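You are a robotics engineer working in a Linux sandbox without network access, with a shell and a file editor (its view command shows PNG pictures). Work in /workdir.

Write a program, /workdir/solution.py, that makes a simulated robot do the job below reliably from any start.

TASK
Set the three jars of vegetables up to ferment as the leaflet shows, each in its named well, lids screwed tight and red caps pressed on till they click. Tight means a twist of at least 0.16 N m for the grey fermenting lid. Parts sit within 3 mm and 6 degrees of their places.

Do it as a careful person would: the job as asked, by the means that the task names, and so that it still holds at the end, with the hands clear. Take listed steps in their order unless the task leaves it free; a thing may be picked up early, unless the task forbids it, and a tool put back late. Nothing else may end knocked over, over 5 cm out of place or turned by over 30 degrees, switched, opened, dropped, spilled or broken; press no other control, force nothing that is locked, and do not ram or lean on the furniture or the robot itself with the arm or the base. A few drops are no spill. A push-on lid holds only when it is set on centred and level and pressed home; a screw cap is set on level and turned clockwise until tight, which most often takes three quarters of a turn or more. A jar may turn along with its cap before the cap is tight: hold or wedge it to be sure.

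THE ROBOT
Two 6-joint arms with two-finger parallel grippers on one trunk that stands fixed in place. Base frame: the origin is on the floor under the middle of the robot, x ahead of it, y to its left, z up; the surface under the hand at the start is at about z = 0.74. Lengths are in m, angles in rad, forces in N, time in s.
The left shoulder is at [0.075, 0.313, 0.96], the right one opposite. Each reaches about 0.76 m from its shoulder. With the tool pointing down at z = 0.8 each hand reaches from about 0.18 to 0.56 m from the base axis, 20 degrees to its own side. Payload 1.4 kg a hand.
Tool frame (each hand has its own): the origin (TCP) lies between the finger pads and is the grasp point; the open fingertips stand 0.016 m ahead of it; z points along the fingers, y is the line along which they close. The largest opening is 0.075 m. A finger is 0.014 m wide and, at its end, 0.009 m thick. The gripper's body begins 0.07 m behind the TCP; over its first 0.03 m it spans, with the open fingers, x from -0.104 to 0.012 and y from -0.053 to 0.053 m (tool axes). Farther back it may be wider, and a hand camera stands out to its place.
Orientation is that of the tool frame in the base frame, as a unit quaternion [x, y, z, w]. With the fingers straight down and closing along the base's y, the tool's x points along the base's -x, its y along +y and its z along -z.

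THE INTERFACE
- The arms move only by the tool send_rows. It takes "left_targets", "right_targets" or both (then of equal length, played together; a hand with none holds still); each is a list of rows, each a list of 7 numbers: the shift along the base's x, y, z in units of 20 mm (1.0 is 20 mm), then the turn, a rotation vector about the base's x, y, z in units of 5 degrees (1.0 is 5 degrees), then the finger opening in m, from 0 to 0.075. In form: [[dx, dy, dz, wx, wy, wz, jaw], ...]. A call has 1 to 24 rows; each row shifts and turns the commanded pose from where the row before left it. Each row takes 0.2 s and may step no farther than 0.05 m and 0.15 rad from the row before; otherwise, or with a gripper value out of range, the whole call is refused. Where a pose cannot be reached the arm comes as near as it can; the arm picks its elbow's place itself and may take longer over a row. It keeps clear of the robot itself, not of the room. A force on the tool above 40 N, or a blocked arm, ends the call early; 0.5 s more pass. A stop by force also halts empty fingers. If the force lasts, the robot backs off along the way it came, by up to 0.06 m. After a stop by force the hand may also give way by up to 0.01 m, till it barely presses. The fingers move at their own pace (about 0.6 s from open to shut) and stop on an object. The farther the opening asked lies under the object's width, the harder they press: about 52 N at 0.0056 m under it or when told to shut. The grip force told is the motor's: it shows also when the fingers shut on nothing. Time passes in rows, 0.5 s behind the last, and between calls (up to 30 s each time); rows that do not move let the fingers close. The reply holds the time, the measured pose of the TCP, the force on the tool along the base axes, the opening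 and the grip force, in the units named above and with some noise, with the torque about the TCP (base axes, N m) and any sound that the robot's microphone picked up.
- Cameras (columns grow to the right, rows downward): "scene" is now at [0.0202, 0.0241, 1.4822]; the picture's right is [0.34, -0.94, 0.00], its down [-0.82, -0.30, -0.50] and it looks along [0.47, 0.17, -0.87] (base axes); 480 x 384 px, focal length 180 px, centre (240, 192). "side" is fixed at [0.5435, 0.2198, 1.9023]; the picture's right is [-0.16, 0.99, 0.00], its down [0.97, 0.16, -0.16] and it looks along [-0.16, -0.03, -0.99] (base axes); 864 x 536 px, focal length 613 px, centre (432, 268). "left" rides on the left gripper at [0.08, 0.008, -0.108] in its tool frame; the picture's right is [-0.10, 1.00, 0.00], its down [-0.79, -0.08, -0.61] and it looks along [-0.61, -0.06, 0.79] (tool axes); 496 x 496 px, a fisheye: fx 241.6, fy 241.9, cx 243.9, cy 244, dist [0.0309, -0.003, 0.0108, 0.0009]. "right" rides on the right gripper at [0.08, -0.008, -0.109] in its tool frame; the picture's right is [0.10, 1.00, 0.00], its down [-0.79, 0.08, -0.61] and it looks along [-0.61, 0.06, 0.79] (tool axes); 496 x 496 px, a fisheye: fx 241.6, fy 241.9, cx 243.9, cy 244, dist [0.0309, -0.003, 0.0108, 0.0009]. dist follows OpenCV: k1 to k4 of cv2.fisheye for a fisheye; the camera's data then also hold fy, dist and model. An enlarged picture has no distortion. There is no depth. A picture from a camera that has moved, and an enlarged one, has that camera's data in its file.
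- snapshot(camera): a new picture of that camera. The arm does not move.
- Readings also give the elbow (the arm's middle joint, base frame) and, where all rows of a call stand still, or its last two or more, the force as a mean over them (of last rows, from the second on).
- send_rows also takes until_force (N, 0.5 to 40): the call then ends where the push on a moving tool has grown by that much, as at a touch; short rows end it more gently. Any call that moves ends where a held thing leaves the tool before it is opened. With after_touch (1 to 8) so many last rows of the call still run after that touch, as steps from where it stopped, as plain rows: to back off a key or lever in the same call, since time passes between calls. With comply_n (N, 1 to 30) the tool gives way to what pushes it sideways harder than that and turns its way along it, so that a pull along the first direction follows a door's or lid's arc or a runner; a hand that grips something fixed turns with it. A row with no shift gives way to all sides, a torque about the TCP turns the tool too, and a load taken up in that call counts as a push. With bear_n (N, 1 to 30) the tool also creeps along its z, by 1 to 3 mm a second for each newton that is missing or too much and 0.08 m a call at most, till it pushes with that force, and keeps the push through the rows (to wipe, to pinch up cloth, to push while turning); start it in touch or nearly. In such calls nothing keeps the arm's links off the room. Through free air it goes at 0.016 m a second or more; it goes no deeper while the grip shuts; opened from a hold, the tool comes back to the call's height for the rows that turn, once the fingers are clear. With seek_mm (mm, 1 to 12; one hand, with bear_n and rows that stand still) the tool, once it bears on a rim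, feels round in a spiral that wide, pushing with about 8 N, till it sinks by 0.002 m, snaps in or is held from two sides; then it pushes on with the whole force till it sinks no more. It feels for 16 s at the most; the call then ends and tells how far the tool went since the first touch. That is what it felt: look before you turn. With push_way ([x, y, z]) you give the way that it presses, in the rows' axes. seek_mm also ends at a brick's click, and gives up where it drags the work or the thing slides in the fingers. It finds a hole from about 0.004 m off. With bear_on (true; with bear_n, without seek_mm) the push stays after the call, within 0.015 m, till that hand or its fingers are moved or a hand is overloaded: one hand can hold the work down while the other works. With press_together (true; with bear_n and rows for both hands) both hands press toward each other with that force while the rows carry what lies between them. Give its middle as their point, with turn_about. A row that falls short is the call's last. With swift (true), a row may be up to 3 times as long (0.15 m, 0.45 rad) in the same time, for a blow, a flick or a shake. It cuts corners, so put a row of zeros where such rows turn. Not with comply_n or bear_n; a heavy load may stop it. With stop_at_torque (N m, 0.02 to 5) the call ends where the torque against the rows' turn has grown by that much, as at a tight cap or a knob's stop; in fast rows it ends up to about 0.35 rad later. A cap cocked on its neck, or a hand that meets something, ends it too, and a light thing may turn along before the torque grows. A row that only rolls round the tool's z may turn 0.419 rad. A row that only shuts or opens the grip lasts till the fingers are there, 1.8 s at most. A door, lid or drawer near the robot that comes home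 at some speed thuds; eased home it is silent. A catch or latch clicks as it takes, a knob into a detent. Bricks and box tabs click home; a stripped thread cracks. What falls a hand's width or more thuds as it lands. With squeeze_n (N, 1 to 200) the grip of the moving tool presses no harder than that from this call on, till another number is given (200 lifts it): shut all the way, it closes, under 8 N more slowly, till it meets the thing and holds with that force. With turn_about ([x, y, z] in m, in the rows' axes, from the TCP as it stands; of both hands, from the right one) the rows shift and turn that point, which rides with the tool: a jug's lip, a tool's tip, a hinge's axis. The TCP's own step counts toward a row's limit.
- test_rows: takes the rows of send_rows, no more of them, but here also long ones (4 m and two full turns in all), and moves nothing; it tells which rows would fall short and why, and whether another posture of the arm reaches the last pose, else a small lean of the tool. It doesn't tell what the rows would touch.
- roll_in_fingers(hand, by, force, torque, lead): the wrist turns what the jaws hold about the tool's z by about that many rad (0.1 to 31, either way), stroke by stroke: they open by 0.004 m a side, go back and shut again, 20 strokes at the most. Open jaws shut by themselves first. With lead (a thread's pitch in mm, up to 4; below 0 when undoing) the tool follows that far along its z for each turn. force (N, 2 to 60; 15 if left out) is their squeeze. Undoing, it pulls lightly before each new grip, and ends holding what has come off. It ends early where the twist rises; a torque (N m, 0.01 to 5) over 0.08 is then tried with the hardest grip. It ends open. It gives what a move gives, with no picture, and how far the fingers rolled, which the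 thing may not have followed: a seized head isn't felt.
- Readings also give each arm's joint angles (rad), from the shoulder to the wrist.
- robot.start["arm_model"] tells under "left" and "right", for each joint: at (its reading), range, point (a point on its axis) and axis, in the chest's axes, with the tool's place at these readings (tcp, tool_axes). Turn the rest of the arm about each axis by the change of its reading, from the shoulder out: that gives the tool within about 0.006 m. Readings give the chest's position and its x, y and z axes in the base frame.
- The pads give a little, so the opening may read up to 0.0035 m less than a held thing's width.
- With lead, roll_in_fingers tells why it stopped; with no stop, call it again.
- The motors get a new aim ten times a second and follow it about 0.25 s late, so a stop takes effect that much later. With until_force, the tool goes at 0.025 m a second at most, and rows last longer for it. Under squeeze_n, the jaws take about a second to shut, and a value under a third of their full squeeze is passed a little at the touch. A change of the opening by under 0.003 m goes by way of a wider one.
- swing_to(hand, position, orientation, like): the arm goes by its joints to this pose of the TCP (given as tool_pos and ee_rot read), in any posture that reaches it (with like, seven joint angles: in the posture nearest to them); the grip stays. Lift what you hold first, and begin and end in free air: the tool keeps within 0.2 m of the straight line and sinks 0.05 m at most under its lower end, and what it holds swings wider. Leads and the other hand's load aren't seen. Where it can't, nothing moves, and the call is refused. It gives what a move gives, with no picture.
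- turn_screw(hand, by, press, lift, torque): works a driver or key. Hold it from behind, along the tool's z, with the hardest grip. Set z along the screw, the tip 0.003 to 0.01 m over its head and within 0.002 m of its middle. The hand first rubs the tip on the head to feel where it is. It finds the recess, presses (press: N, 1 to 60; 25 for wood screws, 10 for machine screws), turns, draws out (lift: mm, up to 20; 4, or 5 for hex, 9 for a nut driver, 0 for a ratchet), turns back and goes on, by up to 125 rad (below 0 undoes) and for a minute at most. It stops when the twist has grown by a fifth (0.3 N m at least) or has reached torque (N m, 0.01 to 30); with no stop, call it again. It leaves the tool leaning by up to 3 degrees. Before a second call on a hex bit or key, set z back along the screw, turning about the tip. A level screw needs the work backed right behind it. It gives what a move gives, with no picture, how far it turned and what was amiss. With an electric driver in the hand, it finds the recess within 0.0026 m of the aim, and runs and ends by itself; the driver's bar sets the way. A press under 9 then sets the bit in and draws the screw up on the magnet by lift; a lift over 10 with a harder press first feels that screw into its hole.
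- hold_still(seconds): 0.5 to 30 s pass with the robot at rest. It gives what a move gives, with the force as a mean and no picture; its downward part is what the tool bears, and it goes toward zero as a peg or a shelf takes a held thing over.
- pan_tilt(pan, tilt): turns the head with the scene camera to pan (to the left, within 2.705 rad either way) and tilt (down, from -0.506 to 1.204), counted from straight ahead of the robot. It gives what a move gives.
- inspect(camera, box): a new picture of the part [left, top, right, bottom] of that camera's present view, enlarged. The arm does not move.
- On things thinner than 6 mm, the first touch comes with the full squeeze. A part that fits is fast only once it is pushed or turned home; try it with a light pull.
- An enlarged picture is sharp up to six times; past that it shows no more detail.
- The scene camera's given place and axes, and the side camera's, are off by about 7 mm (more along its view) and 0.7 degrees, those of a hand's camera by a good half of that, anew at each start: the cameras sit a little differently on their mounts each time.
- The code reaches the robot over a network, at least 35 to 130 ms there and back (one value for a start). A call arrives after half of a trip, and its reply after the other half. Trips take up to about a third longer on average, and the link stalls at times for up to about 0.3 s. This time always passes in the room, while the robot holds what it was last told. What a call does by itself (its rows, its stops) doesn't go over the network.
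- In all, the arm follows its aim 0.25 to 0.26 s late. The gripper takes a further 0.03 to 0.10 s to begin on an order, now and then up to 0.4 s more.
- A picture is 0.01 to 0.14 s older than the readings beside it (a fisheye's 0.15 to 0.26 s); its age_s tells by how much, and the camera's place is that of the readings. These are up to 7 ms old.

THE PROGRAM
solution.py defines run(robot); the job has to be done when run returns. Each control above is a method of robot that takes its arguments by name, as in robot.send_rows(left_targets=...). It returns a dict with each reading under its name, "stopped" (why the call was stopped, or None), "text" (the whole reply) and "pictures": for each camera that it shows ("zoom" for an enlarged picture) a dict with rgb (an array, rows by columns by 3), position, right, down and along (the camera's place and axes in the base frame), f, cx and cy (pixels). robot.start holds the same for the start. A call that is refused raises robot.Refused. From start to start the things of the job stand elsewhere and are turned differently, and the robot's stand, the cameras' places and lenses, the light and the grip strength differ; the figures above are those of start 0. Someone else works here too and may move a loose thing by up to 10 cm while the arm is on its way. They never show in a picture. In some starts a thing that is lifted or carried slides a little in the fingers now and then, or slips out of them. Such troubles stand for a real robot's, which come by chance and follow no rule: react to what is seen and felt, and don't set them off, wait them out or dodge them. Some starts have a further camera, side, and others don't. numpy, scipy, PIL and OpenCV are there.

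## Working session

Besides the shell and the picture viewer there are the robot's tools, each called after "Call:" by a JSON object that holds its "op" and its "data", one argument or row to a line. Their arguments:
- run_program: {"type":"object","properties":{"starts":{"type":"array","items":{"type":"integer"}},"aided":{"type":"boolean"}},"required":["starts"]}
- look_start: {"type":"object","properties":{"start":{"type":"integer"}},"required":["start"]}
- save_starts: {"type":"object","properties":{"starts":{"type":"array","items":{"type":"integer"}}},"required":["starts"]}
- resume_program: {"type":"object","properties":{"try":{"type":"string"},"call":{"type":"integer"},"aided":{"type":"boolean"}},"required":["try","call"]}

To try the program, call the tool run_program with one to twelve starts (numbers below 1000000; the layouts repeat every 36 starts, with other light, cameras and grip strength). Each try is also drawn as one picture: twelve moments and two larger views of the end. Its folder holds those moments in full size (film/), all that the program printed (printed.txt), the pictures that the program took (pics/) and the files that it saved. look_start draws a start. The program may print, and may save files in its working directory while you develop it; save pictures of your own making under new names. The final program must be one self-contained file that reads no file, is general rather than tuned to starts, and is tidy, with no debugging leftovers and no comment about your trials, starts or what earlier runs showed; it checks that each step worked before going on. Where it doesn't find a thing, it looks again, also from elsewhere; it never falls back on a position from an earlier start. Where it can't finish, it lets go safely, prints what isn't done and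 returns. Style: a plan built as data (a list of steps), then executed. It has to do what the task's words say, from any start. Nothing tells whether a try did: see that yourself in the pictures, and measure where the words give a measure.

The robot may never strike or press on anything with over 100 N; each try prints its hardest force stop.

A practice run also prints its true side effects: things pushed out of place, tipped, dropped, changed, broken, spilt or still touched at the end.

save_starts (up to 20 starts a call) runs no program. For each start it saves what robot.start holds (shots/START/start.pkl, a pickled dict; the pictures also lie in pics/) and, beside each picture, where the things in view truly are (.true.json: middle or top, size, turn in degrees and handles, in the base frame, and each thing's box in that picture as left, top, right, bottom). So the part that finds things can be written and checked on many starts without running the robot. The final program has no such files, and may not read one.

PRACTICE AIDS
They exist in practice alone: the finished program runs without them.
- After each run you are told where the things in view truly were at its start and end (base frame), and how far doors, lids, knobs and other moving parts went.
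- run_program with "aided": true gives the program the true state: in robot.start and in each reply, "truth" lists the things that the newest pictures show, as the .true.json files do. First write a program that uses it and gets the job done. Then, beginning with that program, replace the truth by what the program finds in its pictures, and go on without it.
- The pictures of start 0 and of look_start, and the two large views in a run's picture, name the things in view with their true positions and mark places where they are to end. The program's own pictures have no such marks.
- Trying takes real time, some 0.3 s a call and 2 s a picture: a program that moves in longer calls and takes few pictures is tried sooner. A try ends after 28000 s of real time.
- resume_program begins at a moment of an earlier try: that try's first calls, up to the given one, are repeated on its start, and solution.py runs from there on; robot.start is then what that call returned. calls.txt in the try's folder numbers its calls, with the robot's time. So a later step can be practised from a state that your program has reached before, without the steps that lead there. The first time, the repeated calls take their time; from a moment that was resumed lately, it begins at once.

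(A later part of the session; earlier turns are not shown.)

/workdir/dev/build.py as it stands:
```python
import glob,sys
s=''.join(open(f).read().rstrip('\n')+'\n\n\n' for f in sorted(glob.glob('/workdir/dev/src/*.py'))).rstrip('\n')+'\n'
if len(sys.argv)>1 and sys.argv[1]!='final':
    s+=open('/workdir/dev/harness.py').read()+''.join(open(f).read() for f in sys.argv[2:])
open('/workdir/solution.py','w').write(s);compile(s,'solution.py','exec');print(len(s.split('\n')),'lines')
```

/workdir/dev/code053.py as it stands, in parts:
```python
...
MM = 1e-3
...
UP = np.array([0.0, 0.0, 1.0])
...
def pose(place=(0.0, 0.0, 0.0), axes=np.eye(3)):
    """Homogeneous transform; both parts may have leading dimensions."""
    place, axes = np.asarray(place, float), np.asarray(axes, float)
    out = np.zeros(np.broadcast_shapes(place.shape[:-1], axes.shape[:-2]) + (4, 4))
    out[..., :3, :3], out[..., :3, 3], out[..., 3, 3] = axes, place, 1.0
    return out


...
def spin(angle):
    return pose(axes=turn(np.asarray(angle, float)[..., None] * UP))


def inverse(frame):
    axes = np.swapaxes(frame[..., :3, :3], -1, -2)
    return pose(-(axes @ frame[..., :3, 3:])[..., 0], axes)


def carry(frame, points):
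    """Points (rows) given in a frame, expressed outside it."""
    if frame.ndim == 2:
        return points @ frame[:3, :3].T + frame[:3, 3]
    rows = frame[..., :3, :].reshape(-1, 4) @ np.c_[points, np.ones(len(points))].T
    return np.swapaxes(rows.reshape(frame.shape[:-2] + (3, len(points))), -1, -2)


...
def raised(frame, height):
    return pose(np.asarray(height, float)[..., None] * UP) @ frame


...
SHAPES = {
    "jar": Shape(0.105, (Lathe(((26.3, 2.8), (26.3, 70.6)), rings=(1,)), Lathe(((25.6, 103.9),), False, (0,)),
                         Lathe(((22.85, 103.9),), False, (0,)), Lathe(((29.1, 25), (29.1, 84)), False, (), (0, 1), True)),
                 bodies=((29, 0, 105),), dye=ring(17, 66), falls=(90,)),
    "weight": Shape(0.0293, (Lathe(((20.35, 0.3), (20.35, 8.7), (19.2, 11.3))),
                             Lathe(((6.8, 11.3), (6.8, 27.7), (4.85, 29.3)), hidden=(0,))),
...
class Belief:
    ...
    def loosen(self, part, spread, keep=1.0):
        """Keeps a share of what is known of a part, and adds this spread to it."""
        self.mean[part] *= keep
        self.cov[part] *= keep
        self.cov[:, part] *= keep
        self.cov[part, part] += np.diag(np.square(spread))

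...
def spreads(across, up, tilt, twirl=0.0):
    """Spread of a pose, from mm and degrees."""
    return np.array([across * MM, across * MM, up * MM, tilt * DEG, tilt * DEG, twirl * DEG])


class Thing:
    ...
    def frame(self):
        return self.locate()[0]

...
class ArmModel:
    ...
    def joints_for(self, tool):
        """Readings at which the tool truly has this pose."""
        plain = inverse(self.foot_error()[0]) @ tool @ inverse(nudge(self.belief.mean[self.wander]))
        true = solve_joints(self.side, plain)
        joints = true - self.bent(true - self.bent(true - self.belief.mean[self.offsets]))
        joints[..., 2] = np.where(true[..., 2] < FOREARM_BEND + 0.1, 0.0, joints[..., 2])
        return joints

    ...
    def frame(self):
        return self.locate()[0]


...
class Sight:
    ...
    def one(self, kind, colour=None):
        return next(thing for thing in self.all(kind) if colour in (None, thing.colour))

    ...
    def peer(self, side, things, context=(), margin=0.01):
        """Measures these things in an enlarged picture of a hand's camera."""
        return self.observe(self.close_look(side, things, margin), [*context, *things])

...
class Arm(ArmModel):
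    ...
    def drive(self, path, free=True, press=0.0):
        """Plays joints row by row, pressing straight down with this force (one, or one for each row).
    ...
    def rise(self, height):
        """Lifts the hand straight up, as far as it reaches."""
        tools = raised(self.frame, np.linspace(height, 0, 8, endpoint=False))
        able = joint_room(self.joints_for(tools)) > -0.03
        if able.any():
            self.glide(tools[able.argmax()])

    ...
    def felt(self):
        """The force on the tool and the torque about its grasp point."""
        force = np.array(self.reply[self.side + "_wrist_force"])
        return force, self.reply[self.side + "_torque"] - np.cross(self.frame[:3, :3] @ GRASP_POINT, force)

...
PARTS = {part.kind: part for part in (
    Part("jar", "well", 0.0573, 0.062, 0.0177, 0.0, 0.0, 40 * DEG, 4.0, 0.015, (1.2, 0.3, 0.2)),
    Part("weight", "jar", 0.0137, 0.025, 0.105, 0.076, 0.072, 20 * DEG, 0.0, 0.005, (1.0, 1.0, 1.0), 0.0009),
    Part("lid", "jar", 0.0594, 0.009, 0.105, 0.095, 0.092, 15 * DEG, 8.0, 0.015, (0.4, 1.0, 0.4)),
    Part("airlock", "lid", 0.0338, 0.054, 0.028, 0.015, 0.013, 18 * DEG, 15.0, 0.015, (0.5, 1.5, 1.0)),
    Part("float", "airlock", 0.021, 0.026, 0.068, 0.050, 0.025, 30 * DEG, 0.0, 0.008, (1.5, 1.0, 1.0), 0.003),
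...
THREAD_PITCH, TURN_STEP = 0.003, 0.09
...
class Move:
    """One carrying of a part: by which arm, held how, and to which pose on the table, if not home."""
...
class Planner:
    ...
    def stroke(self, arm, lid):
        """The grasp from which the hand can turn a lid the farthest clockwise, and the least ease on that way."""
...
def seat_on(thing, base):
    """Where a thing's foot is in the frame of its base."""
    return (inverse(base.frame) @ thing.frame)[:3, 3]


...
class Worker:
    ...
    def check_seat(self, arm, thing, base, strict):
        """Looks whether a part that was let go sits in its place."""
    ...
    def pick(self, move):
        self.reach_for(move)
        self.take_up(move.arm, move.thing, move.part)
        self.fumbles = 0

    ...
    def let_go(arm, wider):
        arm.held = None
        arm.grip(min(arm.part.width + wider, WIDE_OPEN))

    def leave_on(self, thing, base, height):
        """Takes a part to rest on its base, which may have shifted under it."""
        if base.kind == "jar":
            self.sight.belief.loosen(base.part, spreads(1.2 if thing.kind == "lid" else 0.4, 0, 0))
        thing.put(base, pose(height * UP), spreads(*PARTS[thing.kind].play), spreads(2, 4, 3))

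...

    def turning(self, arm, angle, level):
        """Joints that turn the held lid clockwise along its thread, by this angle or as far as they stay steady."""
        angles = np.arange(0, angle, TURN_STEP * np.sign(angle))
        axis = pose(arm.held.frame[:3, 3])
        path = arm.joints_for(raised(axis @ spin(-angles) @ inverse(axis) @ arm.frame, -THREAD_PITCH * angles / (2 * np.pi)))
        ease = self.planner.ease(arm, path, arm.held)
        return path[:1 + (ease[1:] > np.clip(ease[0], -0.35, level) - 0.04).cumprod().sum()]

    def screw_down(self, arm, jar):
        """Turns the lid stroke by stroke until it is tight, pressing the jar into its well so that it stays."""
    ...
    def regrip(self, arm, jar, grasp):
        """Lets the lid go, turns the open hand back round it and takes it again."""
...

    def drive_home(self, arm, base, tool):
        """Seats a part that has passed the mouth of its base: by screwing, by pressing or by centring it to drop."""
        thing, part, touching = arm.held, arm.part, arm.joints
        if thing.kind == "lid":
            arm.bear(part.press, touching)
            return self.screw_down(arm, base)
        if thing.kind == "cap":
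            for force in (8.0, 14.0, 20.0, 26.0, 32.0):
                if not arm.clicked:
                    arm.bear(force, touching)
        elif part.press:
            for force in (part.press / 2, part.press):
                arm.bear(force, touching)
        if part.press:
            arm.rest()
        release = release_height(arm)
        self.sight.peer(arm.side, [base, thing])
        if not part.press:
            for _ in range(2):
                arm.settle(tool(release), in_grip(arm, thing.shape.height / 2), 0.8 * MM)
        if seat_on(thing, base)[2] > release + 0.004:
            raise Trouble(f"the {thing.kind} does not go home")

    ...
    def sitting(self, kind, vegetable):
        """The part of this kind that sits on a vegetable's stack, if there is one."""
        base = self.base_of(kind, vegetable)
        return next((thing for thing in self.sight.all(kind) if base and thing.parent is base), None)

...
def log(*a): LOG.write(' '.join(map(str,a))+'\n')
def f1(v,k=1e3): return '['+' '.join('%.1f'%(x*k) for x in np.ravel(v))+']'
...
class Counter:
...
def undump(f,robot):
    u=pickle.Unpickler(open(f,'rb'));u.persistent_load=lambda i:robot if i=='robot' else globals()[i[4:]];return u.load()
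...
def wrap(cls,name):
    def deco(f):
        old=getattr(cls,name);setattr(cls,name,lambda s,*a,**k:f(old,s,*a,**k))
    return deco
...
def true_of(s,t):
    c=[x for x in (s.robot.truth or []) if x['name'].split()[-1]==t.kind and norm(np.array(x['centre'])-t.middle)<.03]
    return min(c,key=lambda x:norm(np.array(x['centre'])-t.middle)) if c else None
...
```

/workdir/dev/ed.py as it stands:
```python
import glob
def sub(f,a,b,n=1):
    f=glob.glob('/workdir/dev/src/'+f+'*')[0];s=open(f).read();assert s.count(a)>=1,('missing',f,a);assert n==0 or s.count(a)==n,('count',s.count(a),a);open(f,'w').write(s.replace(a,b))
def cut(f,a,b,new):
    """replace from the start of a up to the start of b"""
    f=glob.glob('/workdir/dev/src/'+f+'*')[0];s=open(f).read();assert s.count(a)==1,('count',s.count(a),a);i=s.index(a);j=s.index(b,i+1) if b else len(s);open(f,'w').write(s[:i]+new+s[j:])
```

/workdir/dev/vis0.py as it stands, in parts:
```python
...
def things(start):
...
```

```bash
cd /workdir/dev && cat > /tmp/e.py <<'E'
from ed import *
sub('70','''    def turning(self, arm, angle, level):
        """Joints that turn the held lid clockwise along its thread, by this angle or as far as they stay steady."""
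        angles = np.arange(0, angle, TURN_STEP * np.sign(angle))
        axis = pose(arm.held.frame[:3, 3])
        path = arm.joints_for(raised(axis @ spin(-angles) @ inverse(axis) @ arm.frame, -THREAD_PITCH * angles / (2 * np.pi)))
''','''    def turning(self, arm, angle, level, shift=0.0):
        """Joints that turn the held lid clockwise along its thread, by this angle or as far as they stay steady."""
        angles, foot = np.arange(0, angle, TURN_STEP * np.sign(angle)), arm.held.frame[:3, 3]
        tools = pose(foot + shift) @ spin(-angles) @ pose(-foot) @ arm.frame
        path = arm.joints_for(raised(tools, -THREAD_PITCH * angles / (2 * np.pi)))
''')
sub('70','''    def drive_home(self, arm, base, tool):''','''    def centre_jar(self, arm, jar):
        """Works a closed jar back to the middle of its well; while it is twirled by its lid, it slides easily."""
        lid, well = arm.held, jar.parent
        grasp, level = self.planner.stroke(arm, lid)
        self.regrip(arm, jar, grasp)
        middle = seat_on(lid, well)[2] * UP
        for _ in range(6):
            self.sight.belief.loosen(jar.part, spreads(1.2, 0, 0))
            self.sight.peer(arm.side, [jar, lid], [well])
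            shift = carry(well.frame, middle) - lid.frame[:3, 3]
            if norm(shift[:2]) < 0.9 * MM:
                break
            arm.drive(self.turning(arm, 0.5, level, shift.clip(-2.5 * MM, 2.5 * MM)), False)

    def drive_home(self, arm, base, tool):''')
sub('70','''            return self.screw_down(arm, base)
''','''            self.screw_down(arm, base)
            return self.centre_jar(arm, base)
''')
sub('60','(1.0, 1.0, 1.0), 0.0009)','(1.0, 1.0, 1.0), 0.0013)')
E
PYTHONPATH=.:$PYTHONPATH python /tmp/e.py
cat > hook_l.py <<'E'

CENTRING=[]
@wrap(Worker,'centre_jar')
def _(old,s,arm,jar):
    CENTRING[:]=[s,arm,jar]
    try: return old(s,arm,jar)
    finally: CENTRING.clear()
def say_centre(W,arm,jar,lid,tag):
    S=W.sight;well=jar.parent;t=''
    st=[x for x in W.robot.truth or [] if 'stand' in x['name']];x=true_of(S,jar)
    if st and x:
        tw=np.array(st[0]['centre'])+(well.frame-S.one('stand').frame)[:3,3];y=true_of(S,W.sitting('weight',jar.colour))
        t=f"true {f1((x['centre']-tw)[:2])} {x['yaw'],x['tilt'],x['centre'][2]} w {y and f1((y['centre']-tw)[:2])}"
    log('CENTRE',jar.colour,tag,'jar',f1((jar.middle-well.frame[:3,3])[:2]),'lid',f1((lid.frame-well.frame)[:3,3]),t,'F',f1(arm.felt()[0],1))
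@wrap(Sight,'peer')
def _(old,s,side,things,*a,**k):
    r=old(s,side,things,*a,**k)
    if CENTRING and len(things)==2: say_centre(*CENTRING,things[1],'held')
    return r
@wrap(Worker,'check_seat')
def _(old,s,arm,thing,base,**k):
    try: return old(s,arm,thing,base,**k)
    finally:
        if thing.kind=='lid': say_centre(s,arm,base,thing,'left')
E
cat > hook_c.py <<'E'

def experiment(W,v):
    S=W.sight;well,jar,lid=S.one('well',v),W.sitting('jar',v),W.sitting('lid',v)
    arm=W.arms['left'];grasp,level=W.planner.stroke(arm,lid)
    W.pick(Move(0,arm,lid,PARTS['lid'],inverse(lid.frame)@pose(lid.frame[:3,3])@grasp))
    W.screw_down(arm,jar);W.centre_jar(arm,jar)
    W.leave_on(lid,jar,PARTS['lid'].seat);W.let_go(arm,.015);arm.rise(.05);W.check_seat(arm,lid,jar,strict=True)
def run(robot):
    global LOG,DATA,PLAN
    LOG=open('log.txt','w',buffering=1);os.makedirs('ov',exist_ok=True)
    import builtins
    W,PLAN=undump(CK,Counter(robot,int(CK[-8:-4])))
    for t in W.sight.things: t.shape=SHAPES[t.kind]
    try:
        for v in CASES: experiment(W,v)
    except BaseException: log(traceback.format_exc());builtins.print('CRASH')
CK='/workdir/runs/053_start705/ck_0347.pkl'
CASES=['carrot','beet','kraut']
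E
python build.py dev hook_l.py hook_c.py
```

```text
2790 lines
```

Call:
{"op": "resume_program", "data": {
  "try": "053_start705",
  "call": 347,
  "aided": true
}}

```text
start 705: the program ran to its end; ended at 716 s after 74 calls; force stops 0; side effects: none; picture: runs/055_start705/film.png
truly, at the start (base frame, m): fermenting jar stand middle [0.443, 0.262, 0.754], turned -90.0 degrees; kraut jar middle [0.455, 0.489, 0.792], turned 110.0 degrees; stoneware weight middle [0.365, 0.467, 0.755], turned 14.0 degrees; clear airlock middle [0.507, -0.096, 0.774], turned 134.0 degrees; yellow airlock float middle [0.345, 0.262, 0.755], turned -44.0 degrees; beet jar middle [0.493, 0.608, 0.792], turned -41.0 degrees; stoneware weight middle [0.418, 0.765, 0.755], turned 171.0 degrees; clear airlock middle [0.524, 0.07, 0.774], turned 14.0 degrees; yellow airlock float middle [0.567, 0.291, 0.755], turned 25.0 degrees; carrot jar middle [0.725, 0.607, 0.792], turned -159.0 degrees; stoneware weight middle [0.577, 0.429, 0.755], turned -85.0 degrees; clear airlock middle [0.498, -0.257, 0.774], turned 82.0 degrees; yellow airlock float middle [0.399, -0.046, 0.755], turned 137.0 degrees; grey fermenting lid middle [0.391, 0.592, 0.754], turned -142.0 degrees; red airlock cap middle [0.346, 0.053, 0.746], turned -162.0 degrees; grey fermenting lid middle [0.444, 0.036, 0.754], turned -10.0 degrees
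truly, at the end (base frame, m): fermenting jar stand middle [0.442, 0.262, 0.754], turned -90.0 degrees; kraut jar middle [0.442, 0.362, 0.802], turned -46.0 degrees; stoneware weight middle [0.442, 0.362, 0.837], turned -144.0 degrees; clear airlock middle [0.507, -0.096, 0.774], turned 134.0 degrees; yellow airlock float middle [0.345, 0.262, 0.755], turned -44.0 degrees; beet jar middle [0.441, 0.262, 0.802], turned 27.0 degrees; clear airlock middle [0.524, 0.07, 0.774], turned 14.0 degrees; yellow airlock float middle [0.567, 0.291, 0.755], turned 25.0 degrees; carrot jar middle [0.44, 0.162, 0.802], turned -4.0 degrees; stoneware weight middle [0.44, 0.261, 0.837], turned 17.0 degrees; clear airlock middle [0.498, -0.257, 0.774], turned 82.0 degrees; yellow airlock float middle [0.399, -0.046, 0.755], turned 137.0 degrees; grey fermenting lid middle [0.442, 0.362, 0.856], turned 53.0 degrees; red airlock cap middle [0.346, 0.053, 0.746], turned -162.0 degrees; grey fermenting lid middle [0.441, 0.262, 0.856], turned 80.0 degrees; red airlock cap middle [0.338, -0.072, 0.746], turned -62.0 degrees
```

```bash
cd /workdir/dev; grep -v "^  look" ../runs/055_start705/log.txt | cut -c1-170
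```

```text
PICK lid left at[445.1 164.6 856.5] cost 0.00 tilt 14 short 0.0 place False
  drv 348 l n17 at[444.2 161.8 906.7] miss[-0.3 -0.6 1.1] F[-0.2 0.6 0.1] Tz 0.02 w 74.3  
  drv 350 l n7 at[443.9 162.2 863.9] miss[0.1 0.1 -0.3] F[-2.5 0.9 0.6] Tz -0.01 w 74.3  
  drv 352 l n1 at[443.8 161.6 862.2] miss[-0.0 -0.3 -0.1] F[-3.1 1.4 -0.5] Tz -0.02 w 74.3  
  grip 353 (0.0,) -> 58.2 f 55.7 moved[0.3 0.5 0.0]
  drv 354 l n1 at[444.6 162.5 862.6] miss[0.5 0.4 0.4] F[-3.1 0.8 -2.5] Tz 0.00 w 58.2 p0  foot 843.1 true [] jar 442 164 803 123 0
  drv 355 l n11 at[440.2 162.6 860.9] miss[-3.5 -1.1 -1.4] F[-4.1 -0.2 12.4] Tz 0.35 w 58.2 p14  foot 841.3 true [] jar 440 164 803 74 0
  drv 356 l n6 at[437.2 164.3 855.9] miss[-6.4 0.1 -6.1] F[-0.2 -0.6 27.0] Tz 0.48 w 58.2 p30  foot 836.3 true [] jar 440 164 802 49 0
  drv 357 l n3 at[442.0 164.7 863.0] miss[-1.4 0.5 1.0] F[3.1 -1.2 -0.3] Tz 0.06 w 58.2 p0  foot 843.5 true [] jar 441 164 803 46 0
  grip 358 (0.075,) -> 74.8 f 0.0 moved[2.2 -1.9 0.8]
  drv 359 l n18 at[443.5 163.1 863.5] miss[-0.5 0.6 0.4] F[-3.4 1.3 0.1] Tz -0.06 w 74.8  
  drv 361 l n1 at[443.9 162.3 862.5] miss[0.0 -0.4 -0.2] F[-2.4 1.7 0.5] Tz 0.04 w 74.8  
  grip 362 (0.0,) -> 58.2 f 56.3 moved[0.2 -0.4 -0.0]
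CENTRE carrot held jar [-0.9 2.2] lid [-0.9 2.7 91.8] true [-0.8 2.0] (46.0, 0, 0.802) w [-0.8 2.0] F [2.8 -0.6 5.5]
  drv 364 l n6 at[442.9 160.6 862.6] miss[-0.6 -0.0 -0.4] F[2.4 0.3 -1.9] Tz 0.04 w 58.2 p0  foot 842.5 true [] jar 441 163 802 21 0
CENTRE carrot held jar [-0.5 1.6] lid [-0.2 2.0 91.8] true [-0.8 1.0] (21.0, 0, 0.802) w [-0.8 1.0] F [2.4 0.3 -1.9]
  drv 366 l n6 at[442.2 161.0 862.4] miss[-0.4 -0.1 -0.9] F[2.8 -1.1 -4.1] Tz 0.04 w 58.2 p0  foot 842.2 true [] jar 440 162 803 -4 0
CENTRE carrot held jar [-0.9 0.3] lid [-0.1 0.8 91.3] true [-1.8 0.0] (-4.0, 0, 0.803) w [-1.8 -1.0] F [2.8 -1.1 -4.1]
  grip 368 (0.0744,) -> 74.1 f 0.0 moved[0.8 -1.5 0.5]
  drv 369 l n8 at[443.5 160.3 911.6] miss[0.0 -0.1 -0.7] F[0.5 0.3 -1.3] Tz -0.01 w 74.1  
CENTRE carrot left jar [-1.7 -0.3] lid [-1.8 -0.4 92.2] true [-1.8 0.0] (-4.0, 0, 0.802) w [-1.8 -1.0] F [0.5 0.3 -1.3]
PICK lid left at[444.7 263.5 855.5] cost 0.00 tilt 14 short 0.0 place False
  drv 371 l n14 at[444.0 261.7 905.2] miss[-1.1 1.4 0.3] F[0.2 0.9 -0.7] Tz 0.02 w 74.1  
  drv 373 l n7 at[448.2 260.4 863.3] miss[2.5 -0.7 0.3] F[-0.1 0.0 0.2] Tz -0.00 w 74.1  
  drv 375 l n1 at[445.8 260.4 860.8] miss[-0.0 -0.4 -0.1] F[-0.5 0.2 1.8] Tz -0.04 w 74.1  
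  grip 376 (0.0,) -> 57.8 f 55.9 moved[-0.3 -0.2 0.0]
  drv 377 l n1 at[445.6 260.1 861.0] miss[-0.0 -0.1 0.2] F[-0.7 1.0 0.7] Tz 0.01 w 57.8 p0  foot 841.4 true 444 261 856 -76 0 jar 444 261 803 -129 0
  drv 378 l n11 at[443.3 260.3 859.2] miss[-0.3 -0.3 -1.5] F[0.7 -0.6 15.5] Tz 0.26 w 57.7 p14  foot 839.7 true 443 262 856 -125 0 jar 443 262 802 -178 0
  drv 379 l n6 at[439.6 260.6 854.8] miss[-3.2 -0.8 -5.8] F[0.0 -0.5 26.5] Tz 0.36 w 57.7 p30  foot 835.2 true 442 262 856 -150 0 jar 442 262 802 157 0
  drv 380 l n6 at[440.1 261.2 855.1] miss[-2.1 -1.4 -5.2] F[2.4 -1.3 26.3] Tz 0.38 w 57.7 p30  foot 835.5 true 443 261 856 -176 0 jar 443 261 802 131 0
  drv 381 l n3 at[443.2 261.7 861.5] miss[1.1 -0.9 1.2] F[-1.7 0.7 -3.6] Tz 0.02 w 57.7 p0  foot 841.9 true 442 262 856 -178 1 jar 441 262 803 129 1
  grip 382 (0.075,) -> 74.8 f 0.1 moved[-2.3 -0.1 0.4]
  drv 383 l n22 at[445.4 257.2 860.9] miss[-1.4 -1.5 -0.7] F[-3.5 -0.1 0.0] Tz 0.01 w 74.8  
  drv 385 l n1 at[447.1 260.1 861.6] miss[2.8 -0.1 0.2] F[3.2 0.1 0.2] Tz 0.02 w 74.8  
  drv 386 l n1 at[442.7 259.6 861.0] miss[-1.6 -0.5 -0.4] F[2.3 -0.3 0.3] Tz -0.03 w 74.8  
  drv 387 l n1 at[443.7 260.5 860.5] miss[-0.6 0.3 -1.0] F[0.0 1.2 -0.2] Tz 0.01 w 74.8  
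  grip 388 (0.0,) -> 58.5 f 55.9 moved[1.5 -0.3 0.3]
CENTRE beet held jar [-0.9 0.8] lid [-1.0 1.3 91.4] true [-0.9 1.0] (129.0, 0, 0.803) w [-0.9 1.0] F [0.0 0.0 0.8]
  drv 390 l n6 at[443.7 260.0 860.9] miss[0.1 0.6 0.3] F[2.9 0.0 0.0] Tz 0.05 w 58.5 p0  foot 842.1 true 441 263 856 156 0 jar 441 263 803 104 0
CENTRE beet held jar [-1.0 1.1] lid [-0.8 1.5 91.5] true [-0.9 1.0] (103.0, 0, 0.803) w [0.1 1.0] F [2.9 0.0 0.0]
  drv 392 l n6 at[443.0 260.0 860.4] miss[0.3 -0.2 -0.4] F[2.6 -0.6 -0.8] Tz 0.06 w 58.5 p0  foot 841.6 true 443 262 856 131 0 jar 443 262 803 78 0
CENTRE beet held jar [1.2 0.0] lid [1.4 0.4 92.0] true [1.1 -0.0] (78.0, 0, 0.803) w [1.1 -0.0] F [2.6 -0.6 -0.8]
  drv 394 l n6 at[442.6 263.0 860.6] miss[1.2 1.4 -0.2] F[1.8 -0.2 -2.8] Tz 0.05 w 58.5 p0  foot 841.7 true 443 264 856 106 0 jar 443 264 803 53 0
CENTRE beet held jar [0.8 1.9] lid [1.0 2.1 91.7] true [1.1 1.0] (53.0, 0, 0.803) w [1.1 1.0] F [1.8 -0.2 -2.8]
  drv 396 l n6 at[441.2 264.1 860.4] miss[0.0 0.9 -0.4] F[-1.3 -0.4 -3.7] Tz 0.06 w 58.5 p0  foot 841.6 true 441 263 856 81 0 jar 441 262 803 28 0
CENTRE beet held jar [-0.5 0.6] lid [-0.1 0.7 91.7] true [-0.9 -0.0] (28.0, 0, 0.803) w [-0.9 -0.0] F [-1.3 -0.4 -3.7]
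  grip 398 (0.0744,) -> 74.7 f 0.1 moved[0.1 -0.8 0.1]
  drv 399 l n8 at[441.4 263.2 911.0] miss[0.0 0.2 0.2] F[-0.2 -0.3 -1.5] Tz -0.02 w 74.7  
CENTRE beet left jar [-1.3 0.1] lid [-1.4 0.1 92.3] true [-0.9 -0.0] (27.0, 0, 0.802) w [-1.9 -1.0] F [-0.2 -0.3 -1.5]
PICK lid left at[443.4 360.8 856.3] cost 0.00 tilt 14 short 0.0 place False
  drv 402 l n24 at[444.2 358.4 906.1] miss[-0.2 0.4 0.8] F[-1.9 -0.6 0.2] Tz -0.05 w 74.7  
  drv 404 l n7 at[445.5 359.3 864.1] miss[1.2 0.3 0.1] F[-0.2 -0.5 0.8] Tz -0.01 w 74.7  
  drv 406 l n1 at[445.1 358.4 862.1] miss[0.6 -0.5 0.3] F[-2.7 0.3 0.2] Tz 0.00 w 74.7  
  grip 407 (0.0,) -> 58.4 f 56.3 moved[0.2 -0.2 -0.0]
  drv 408 l n1 at[445.4 358.2 862.3] miss[0.0 -0.1 0.2] F[-0.8 -0.6 0.7] Tz -0.02 w 58.4 p0  foot 842.3 true 442 362 856 155 0 jar 442 362 803 56 0
  drv 409 l n11 at[444.8 359.4 860.4] miss[1.5 0.0 -1.3] F[1.6 0.2 14.0] Tz 0.37 w 58.4 p14  foot 840.4 true 445 364 856 106 0 jar 445 364 803 7 0
  drv 410 l n6 at[440.1 359.2 855.5] miss[-2.6 -0.9 -5.9] F[-1.2 0.6 25.7] Tz 0.57 w 58.4 p30  foot 835.5 true 445 364 856 82 0 jar 445 364 802 -17 0
  drv 411 l n3 at[443.5 360.7 862.5] miss[0.9 0.6 1.1] F[-2.6 -0.3 -4.1] Tz 0.03 w 58.4 p0  foot 842.5 true 444 363 857 79 0 jar 444 363 803 -21 0
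  grip 412 (0.075,) -> 74.8 f 0.0 moved[-0.4 -0.3 0.0]
  drv 413 l n18 at[446.4 360.0 861.4] miss[-1.0 -0.3 -0.7] F[-3.1 0.0 -0.7] Tz -0.07 w 74.8  
  grip 415 (0.0,) -> 58.3 f 56.0 moved[0.5 -0.9 -0.3]
CENTRE kraut held jar [0.6 1.1] lid [0.5 1.4 91.9] true [2.2 0.9] (-21.0, 0, 0.803) w [2.2 0.9] F [2.8 1.3 4.0]
  drv 417 l n6 at[444.9 358.8 862.2] miss[0.2 -1.0 -0.1] F[3.2 -0.5 -1.0] Tz 0.03 w 58.3 p0  foot 841.9 true 442 362 856 53 0 jar 442 362 802 -46 0
CENTRE kraut held jar [-0.6 -0.0] lid [-0.7 -0.0 92.2] true [0.2 -0.1] (-46.0, 0, 0.802) w [0.2 -0.1] F [3.2 -0.5 -1.0]
  grip 419 (0.0744,) -> 74.3 f 0.1 moved[1.9 -0.2 -0.7]
  drv 420 l n8 at[446.2 359.4 911.0] miss[0.1 0.0 -0.6] F[-0.2 -0.1 -0.8] Tz -0.00 w 74.3  
CENTRE kraut left jar [-0.5 -0.1] lid [-0.5 -0.1 92.5] true [0.2 -0.1] (-46.0, 0, 0.802) w [0.2 -0.1] F [-0.2 -0.1 -0.8]
```

```bash
cd /workdir/dev && cat > /tmp/e.py <<'E'
from ed import *
cut('70','    def centre_jar(self, arm, jar):','    def drive_home(','''    def centre_jar(self, arm, jar):
        """Works a closed jar back to the middle of its well; while it is twirled by its lid, it slides easily."""
        lid, well = arm.held, jar.parent
        grasp, level = self.planner.stroke(arm, lid)
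        for _ in range(6):
            self.regrip(arm, jar, grasp)
            self.sight.peer(arm.side, [jar, lid], [well])
            shift = -seat_on(jar, well) * [1, 1, 0]
            if norm(shift) < MM:
                break
            arm.drive(self.turning(arm, 0.5, level, well.frame[:3, :3] @ shift.clip(-2.5 * MM, 2.5 * MM)), False)

''')
sub('70','''            shift = -seat_on(jar, well) * [1, 1, 0]
            if norm(shift) < MM:
                break
            arm.drive(self.turning(arm, 0.5, level, well.frame[:3, :3] @ shift.clip(-2.5 * MM, 2.5 * MM)), False)
''','''            shift = (well.frame - jar.frame)[:3, 3].clip(-2.5 * MM, 2.5 * MM) * [1, 1, 0]
            if norm(shift) < MM:
                break
            arm.drive(self.turning(arm, 0.5, level, shift), False)
''')
E
PYTHONPATH=.:$PYTHONPATH python /tmp/e.py; python build.py dev hook_l.py; cp ../solution.py code056.py; rm -rf src_056; cp -r src src_056; sed -n '/def turning/,/def drive_home/p' src/70_job.py
```

```text
2770 lines
    def turning(self, arm, angle, level, shift=0.0):
        """Joints that turn the held lid clockwise along its thread, by this angle or as far as they stay steady."""
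        angles, foot = np.arange(0, angle, TURN_STEP * np.sign(angle)), arm.held.frame[:3, 3]
        tools = pose(foot + shift) @ spin(-angles) @ pose(-foot) @ arm.frame
        path = arm.joints_for(raised(tools, -THREAD_PITCH * angles / (2 * np.pi)))
        ease = self.planner.ease(arm, path, arm.held)
        return path[:1 + (ease[1:] > np.clip(ease[0], -0.35, level) - 0.04).cumprod().sum()]

    def screw_down(self, arm, jar):
        """Turns the lid stroke by stroke until it is tight, pressing the jar into its well so that it stays."""
        turned, twists = 0.0, []
        for _ in range(20):
            grasp, level = self.planner.stroke(arm, arm.held)
            arm.rest()
            path, row = self.turning(arm, 3.6, level), 0
            while row + 1 < len(path) and not is_tight(twists):
                late = turned + row * TURN_STEP > 5 or max(twists, default=0) > TIGHT_TWIST / 2
                start, row = row, min(row + (5 if late else 10), len(path) - 1)
                arm.drive(path[start:row + 1], False, WEDGING_PRESS if late else 14.0)
                force, torque = arm.felt()
                if norm(force[:2]) > 13:
                    break
                twists.append(torque[2])
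            arm.bear(0.0, path[row])
            turned += row * TURN_STEP
            if is_tight(twists):
                return
            if turned > 6 * np.pi:
                break
            self.regrip(arm, jar, grasp)
        raise Trouble("the lid does not get tight")

    def regrip(self, arm, jar, grasp):
        """Lets the lid go, turns the open hand back round it and takes it again."""
        lid, part = arm.held, arm.part
        axis = pose(lid.frame[:3, 3])
        self.leave_on(lid, jar, seat_on(lid, jar)[2])
        self.let_go(arm, WIDE_OPEN)
        away = spin(-np.arctan2(*(axis[:3, 3] - ARM_FOOT[arm.side])[1::-1]))
        tilts, headings = np.linspace(tilt_and_heading(away @ arm.frame), tilt_and_heading(away @ grasp), 12).T
        arm.travel(arm.joints_for(axis @ inverse(away) @ part.held_at(headings, tilts)))
        self.sight.peer(arm.side, [lid])
        arm.settle(pose(lid.frame[:3, 3]) @ grasp, GRASP_POINT, 1.3 * MM)
        self.take_up(arm, lid, part)

    def centre_jar(self, arm, jar):
        """Works a closed jar back to the middle of its well; while it is twirled by its lid, it slides easily."""
        lid, well = arm.held, jar.parent
        grasp, level = self.planner.stroke(arm, lid)
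        for _ in range(6):
            self.regrip(arm, jar, grasp)
            self.sight.peer(arm.side, [jar, lid], [well])
            shift = (well.frame - jar.frame)[:3, 3].clip(-2.5 * MM, 2.5 * MM) * [1, 1, 0]
            if norm(shift) < MM:
                break
            arm.drive(self.turning(arm, 0.5, level, shift), False)

    def drive_home(self, arm, base, tool):
```

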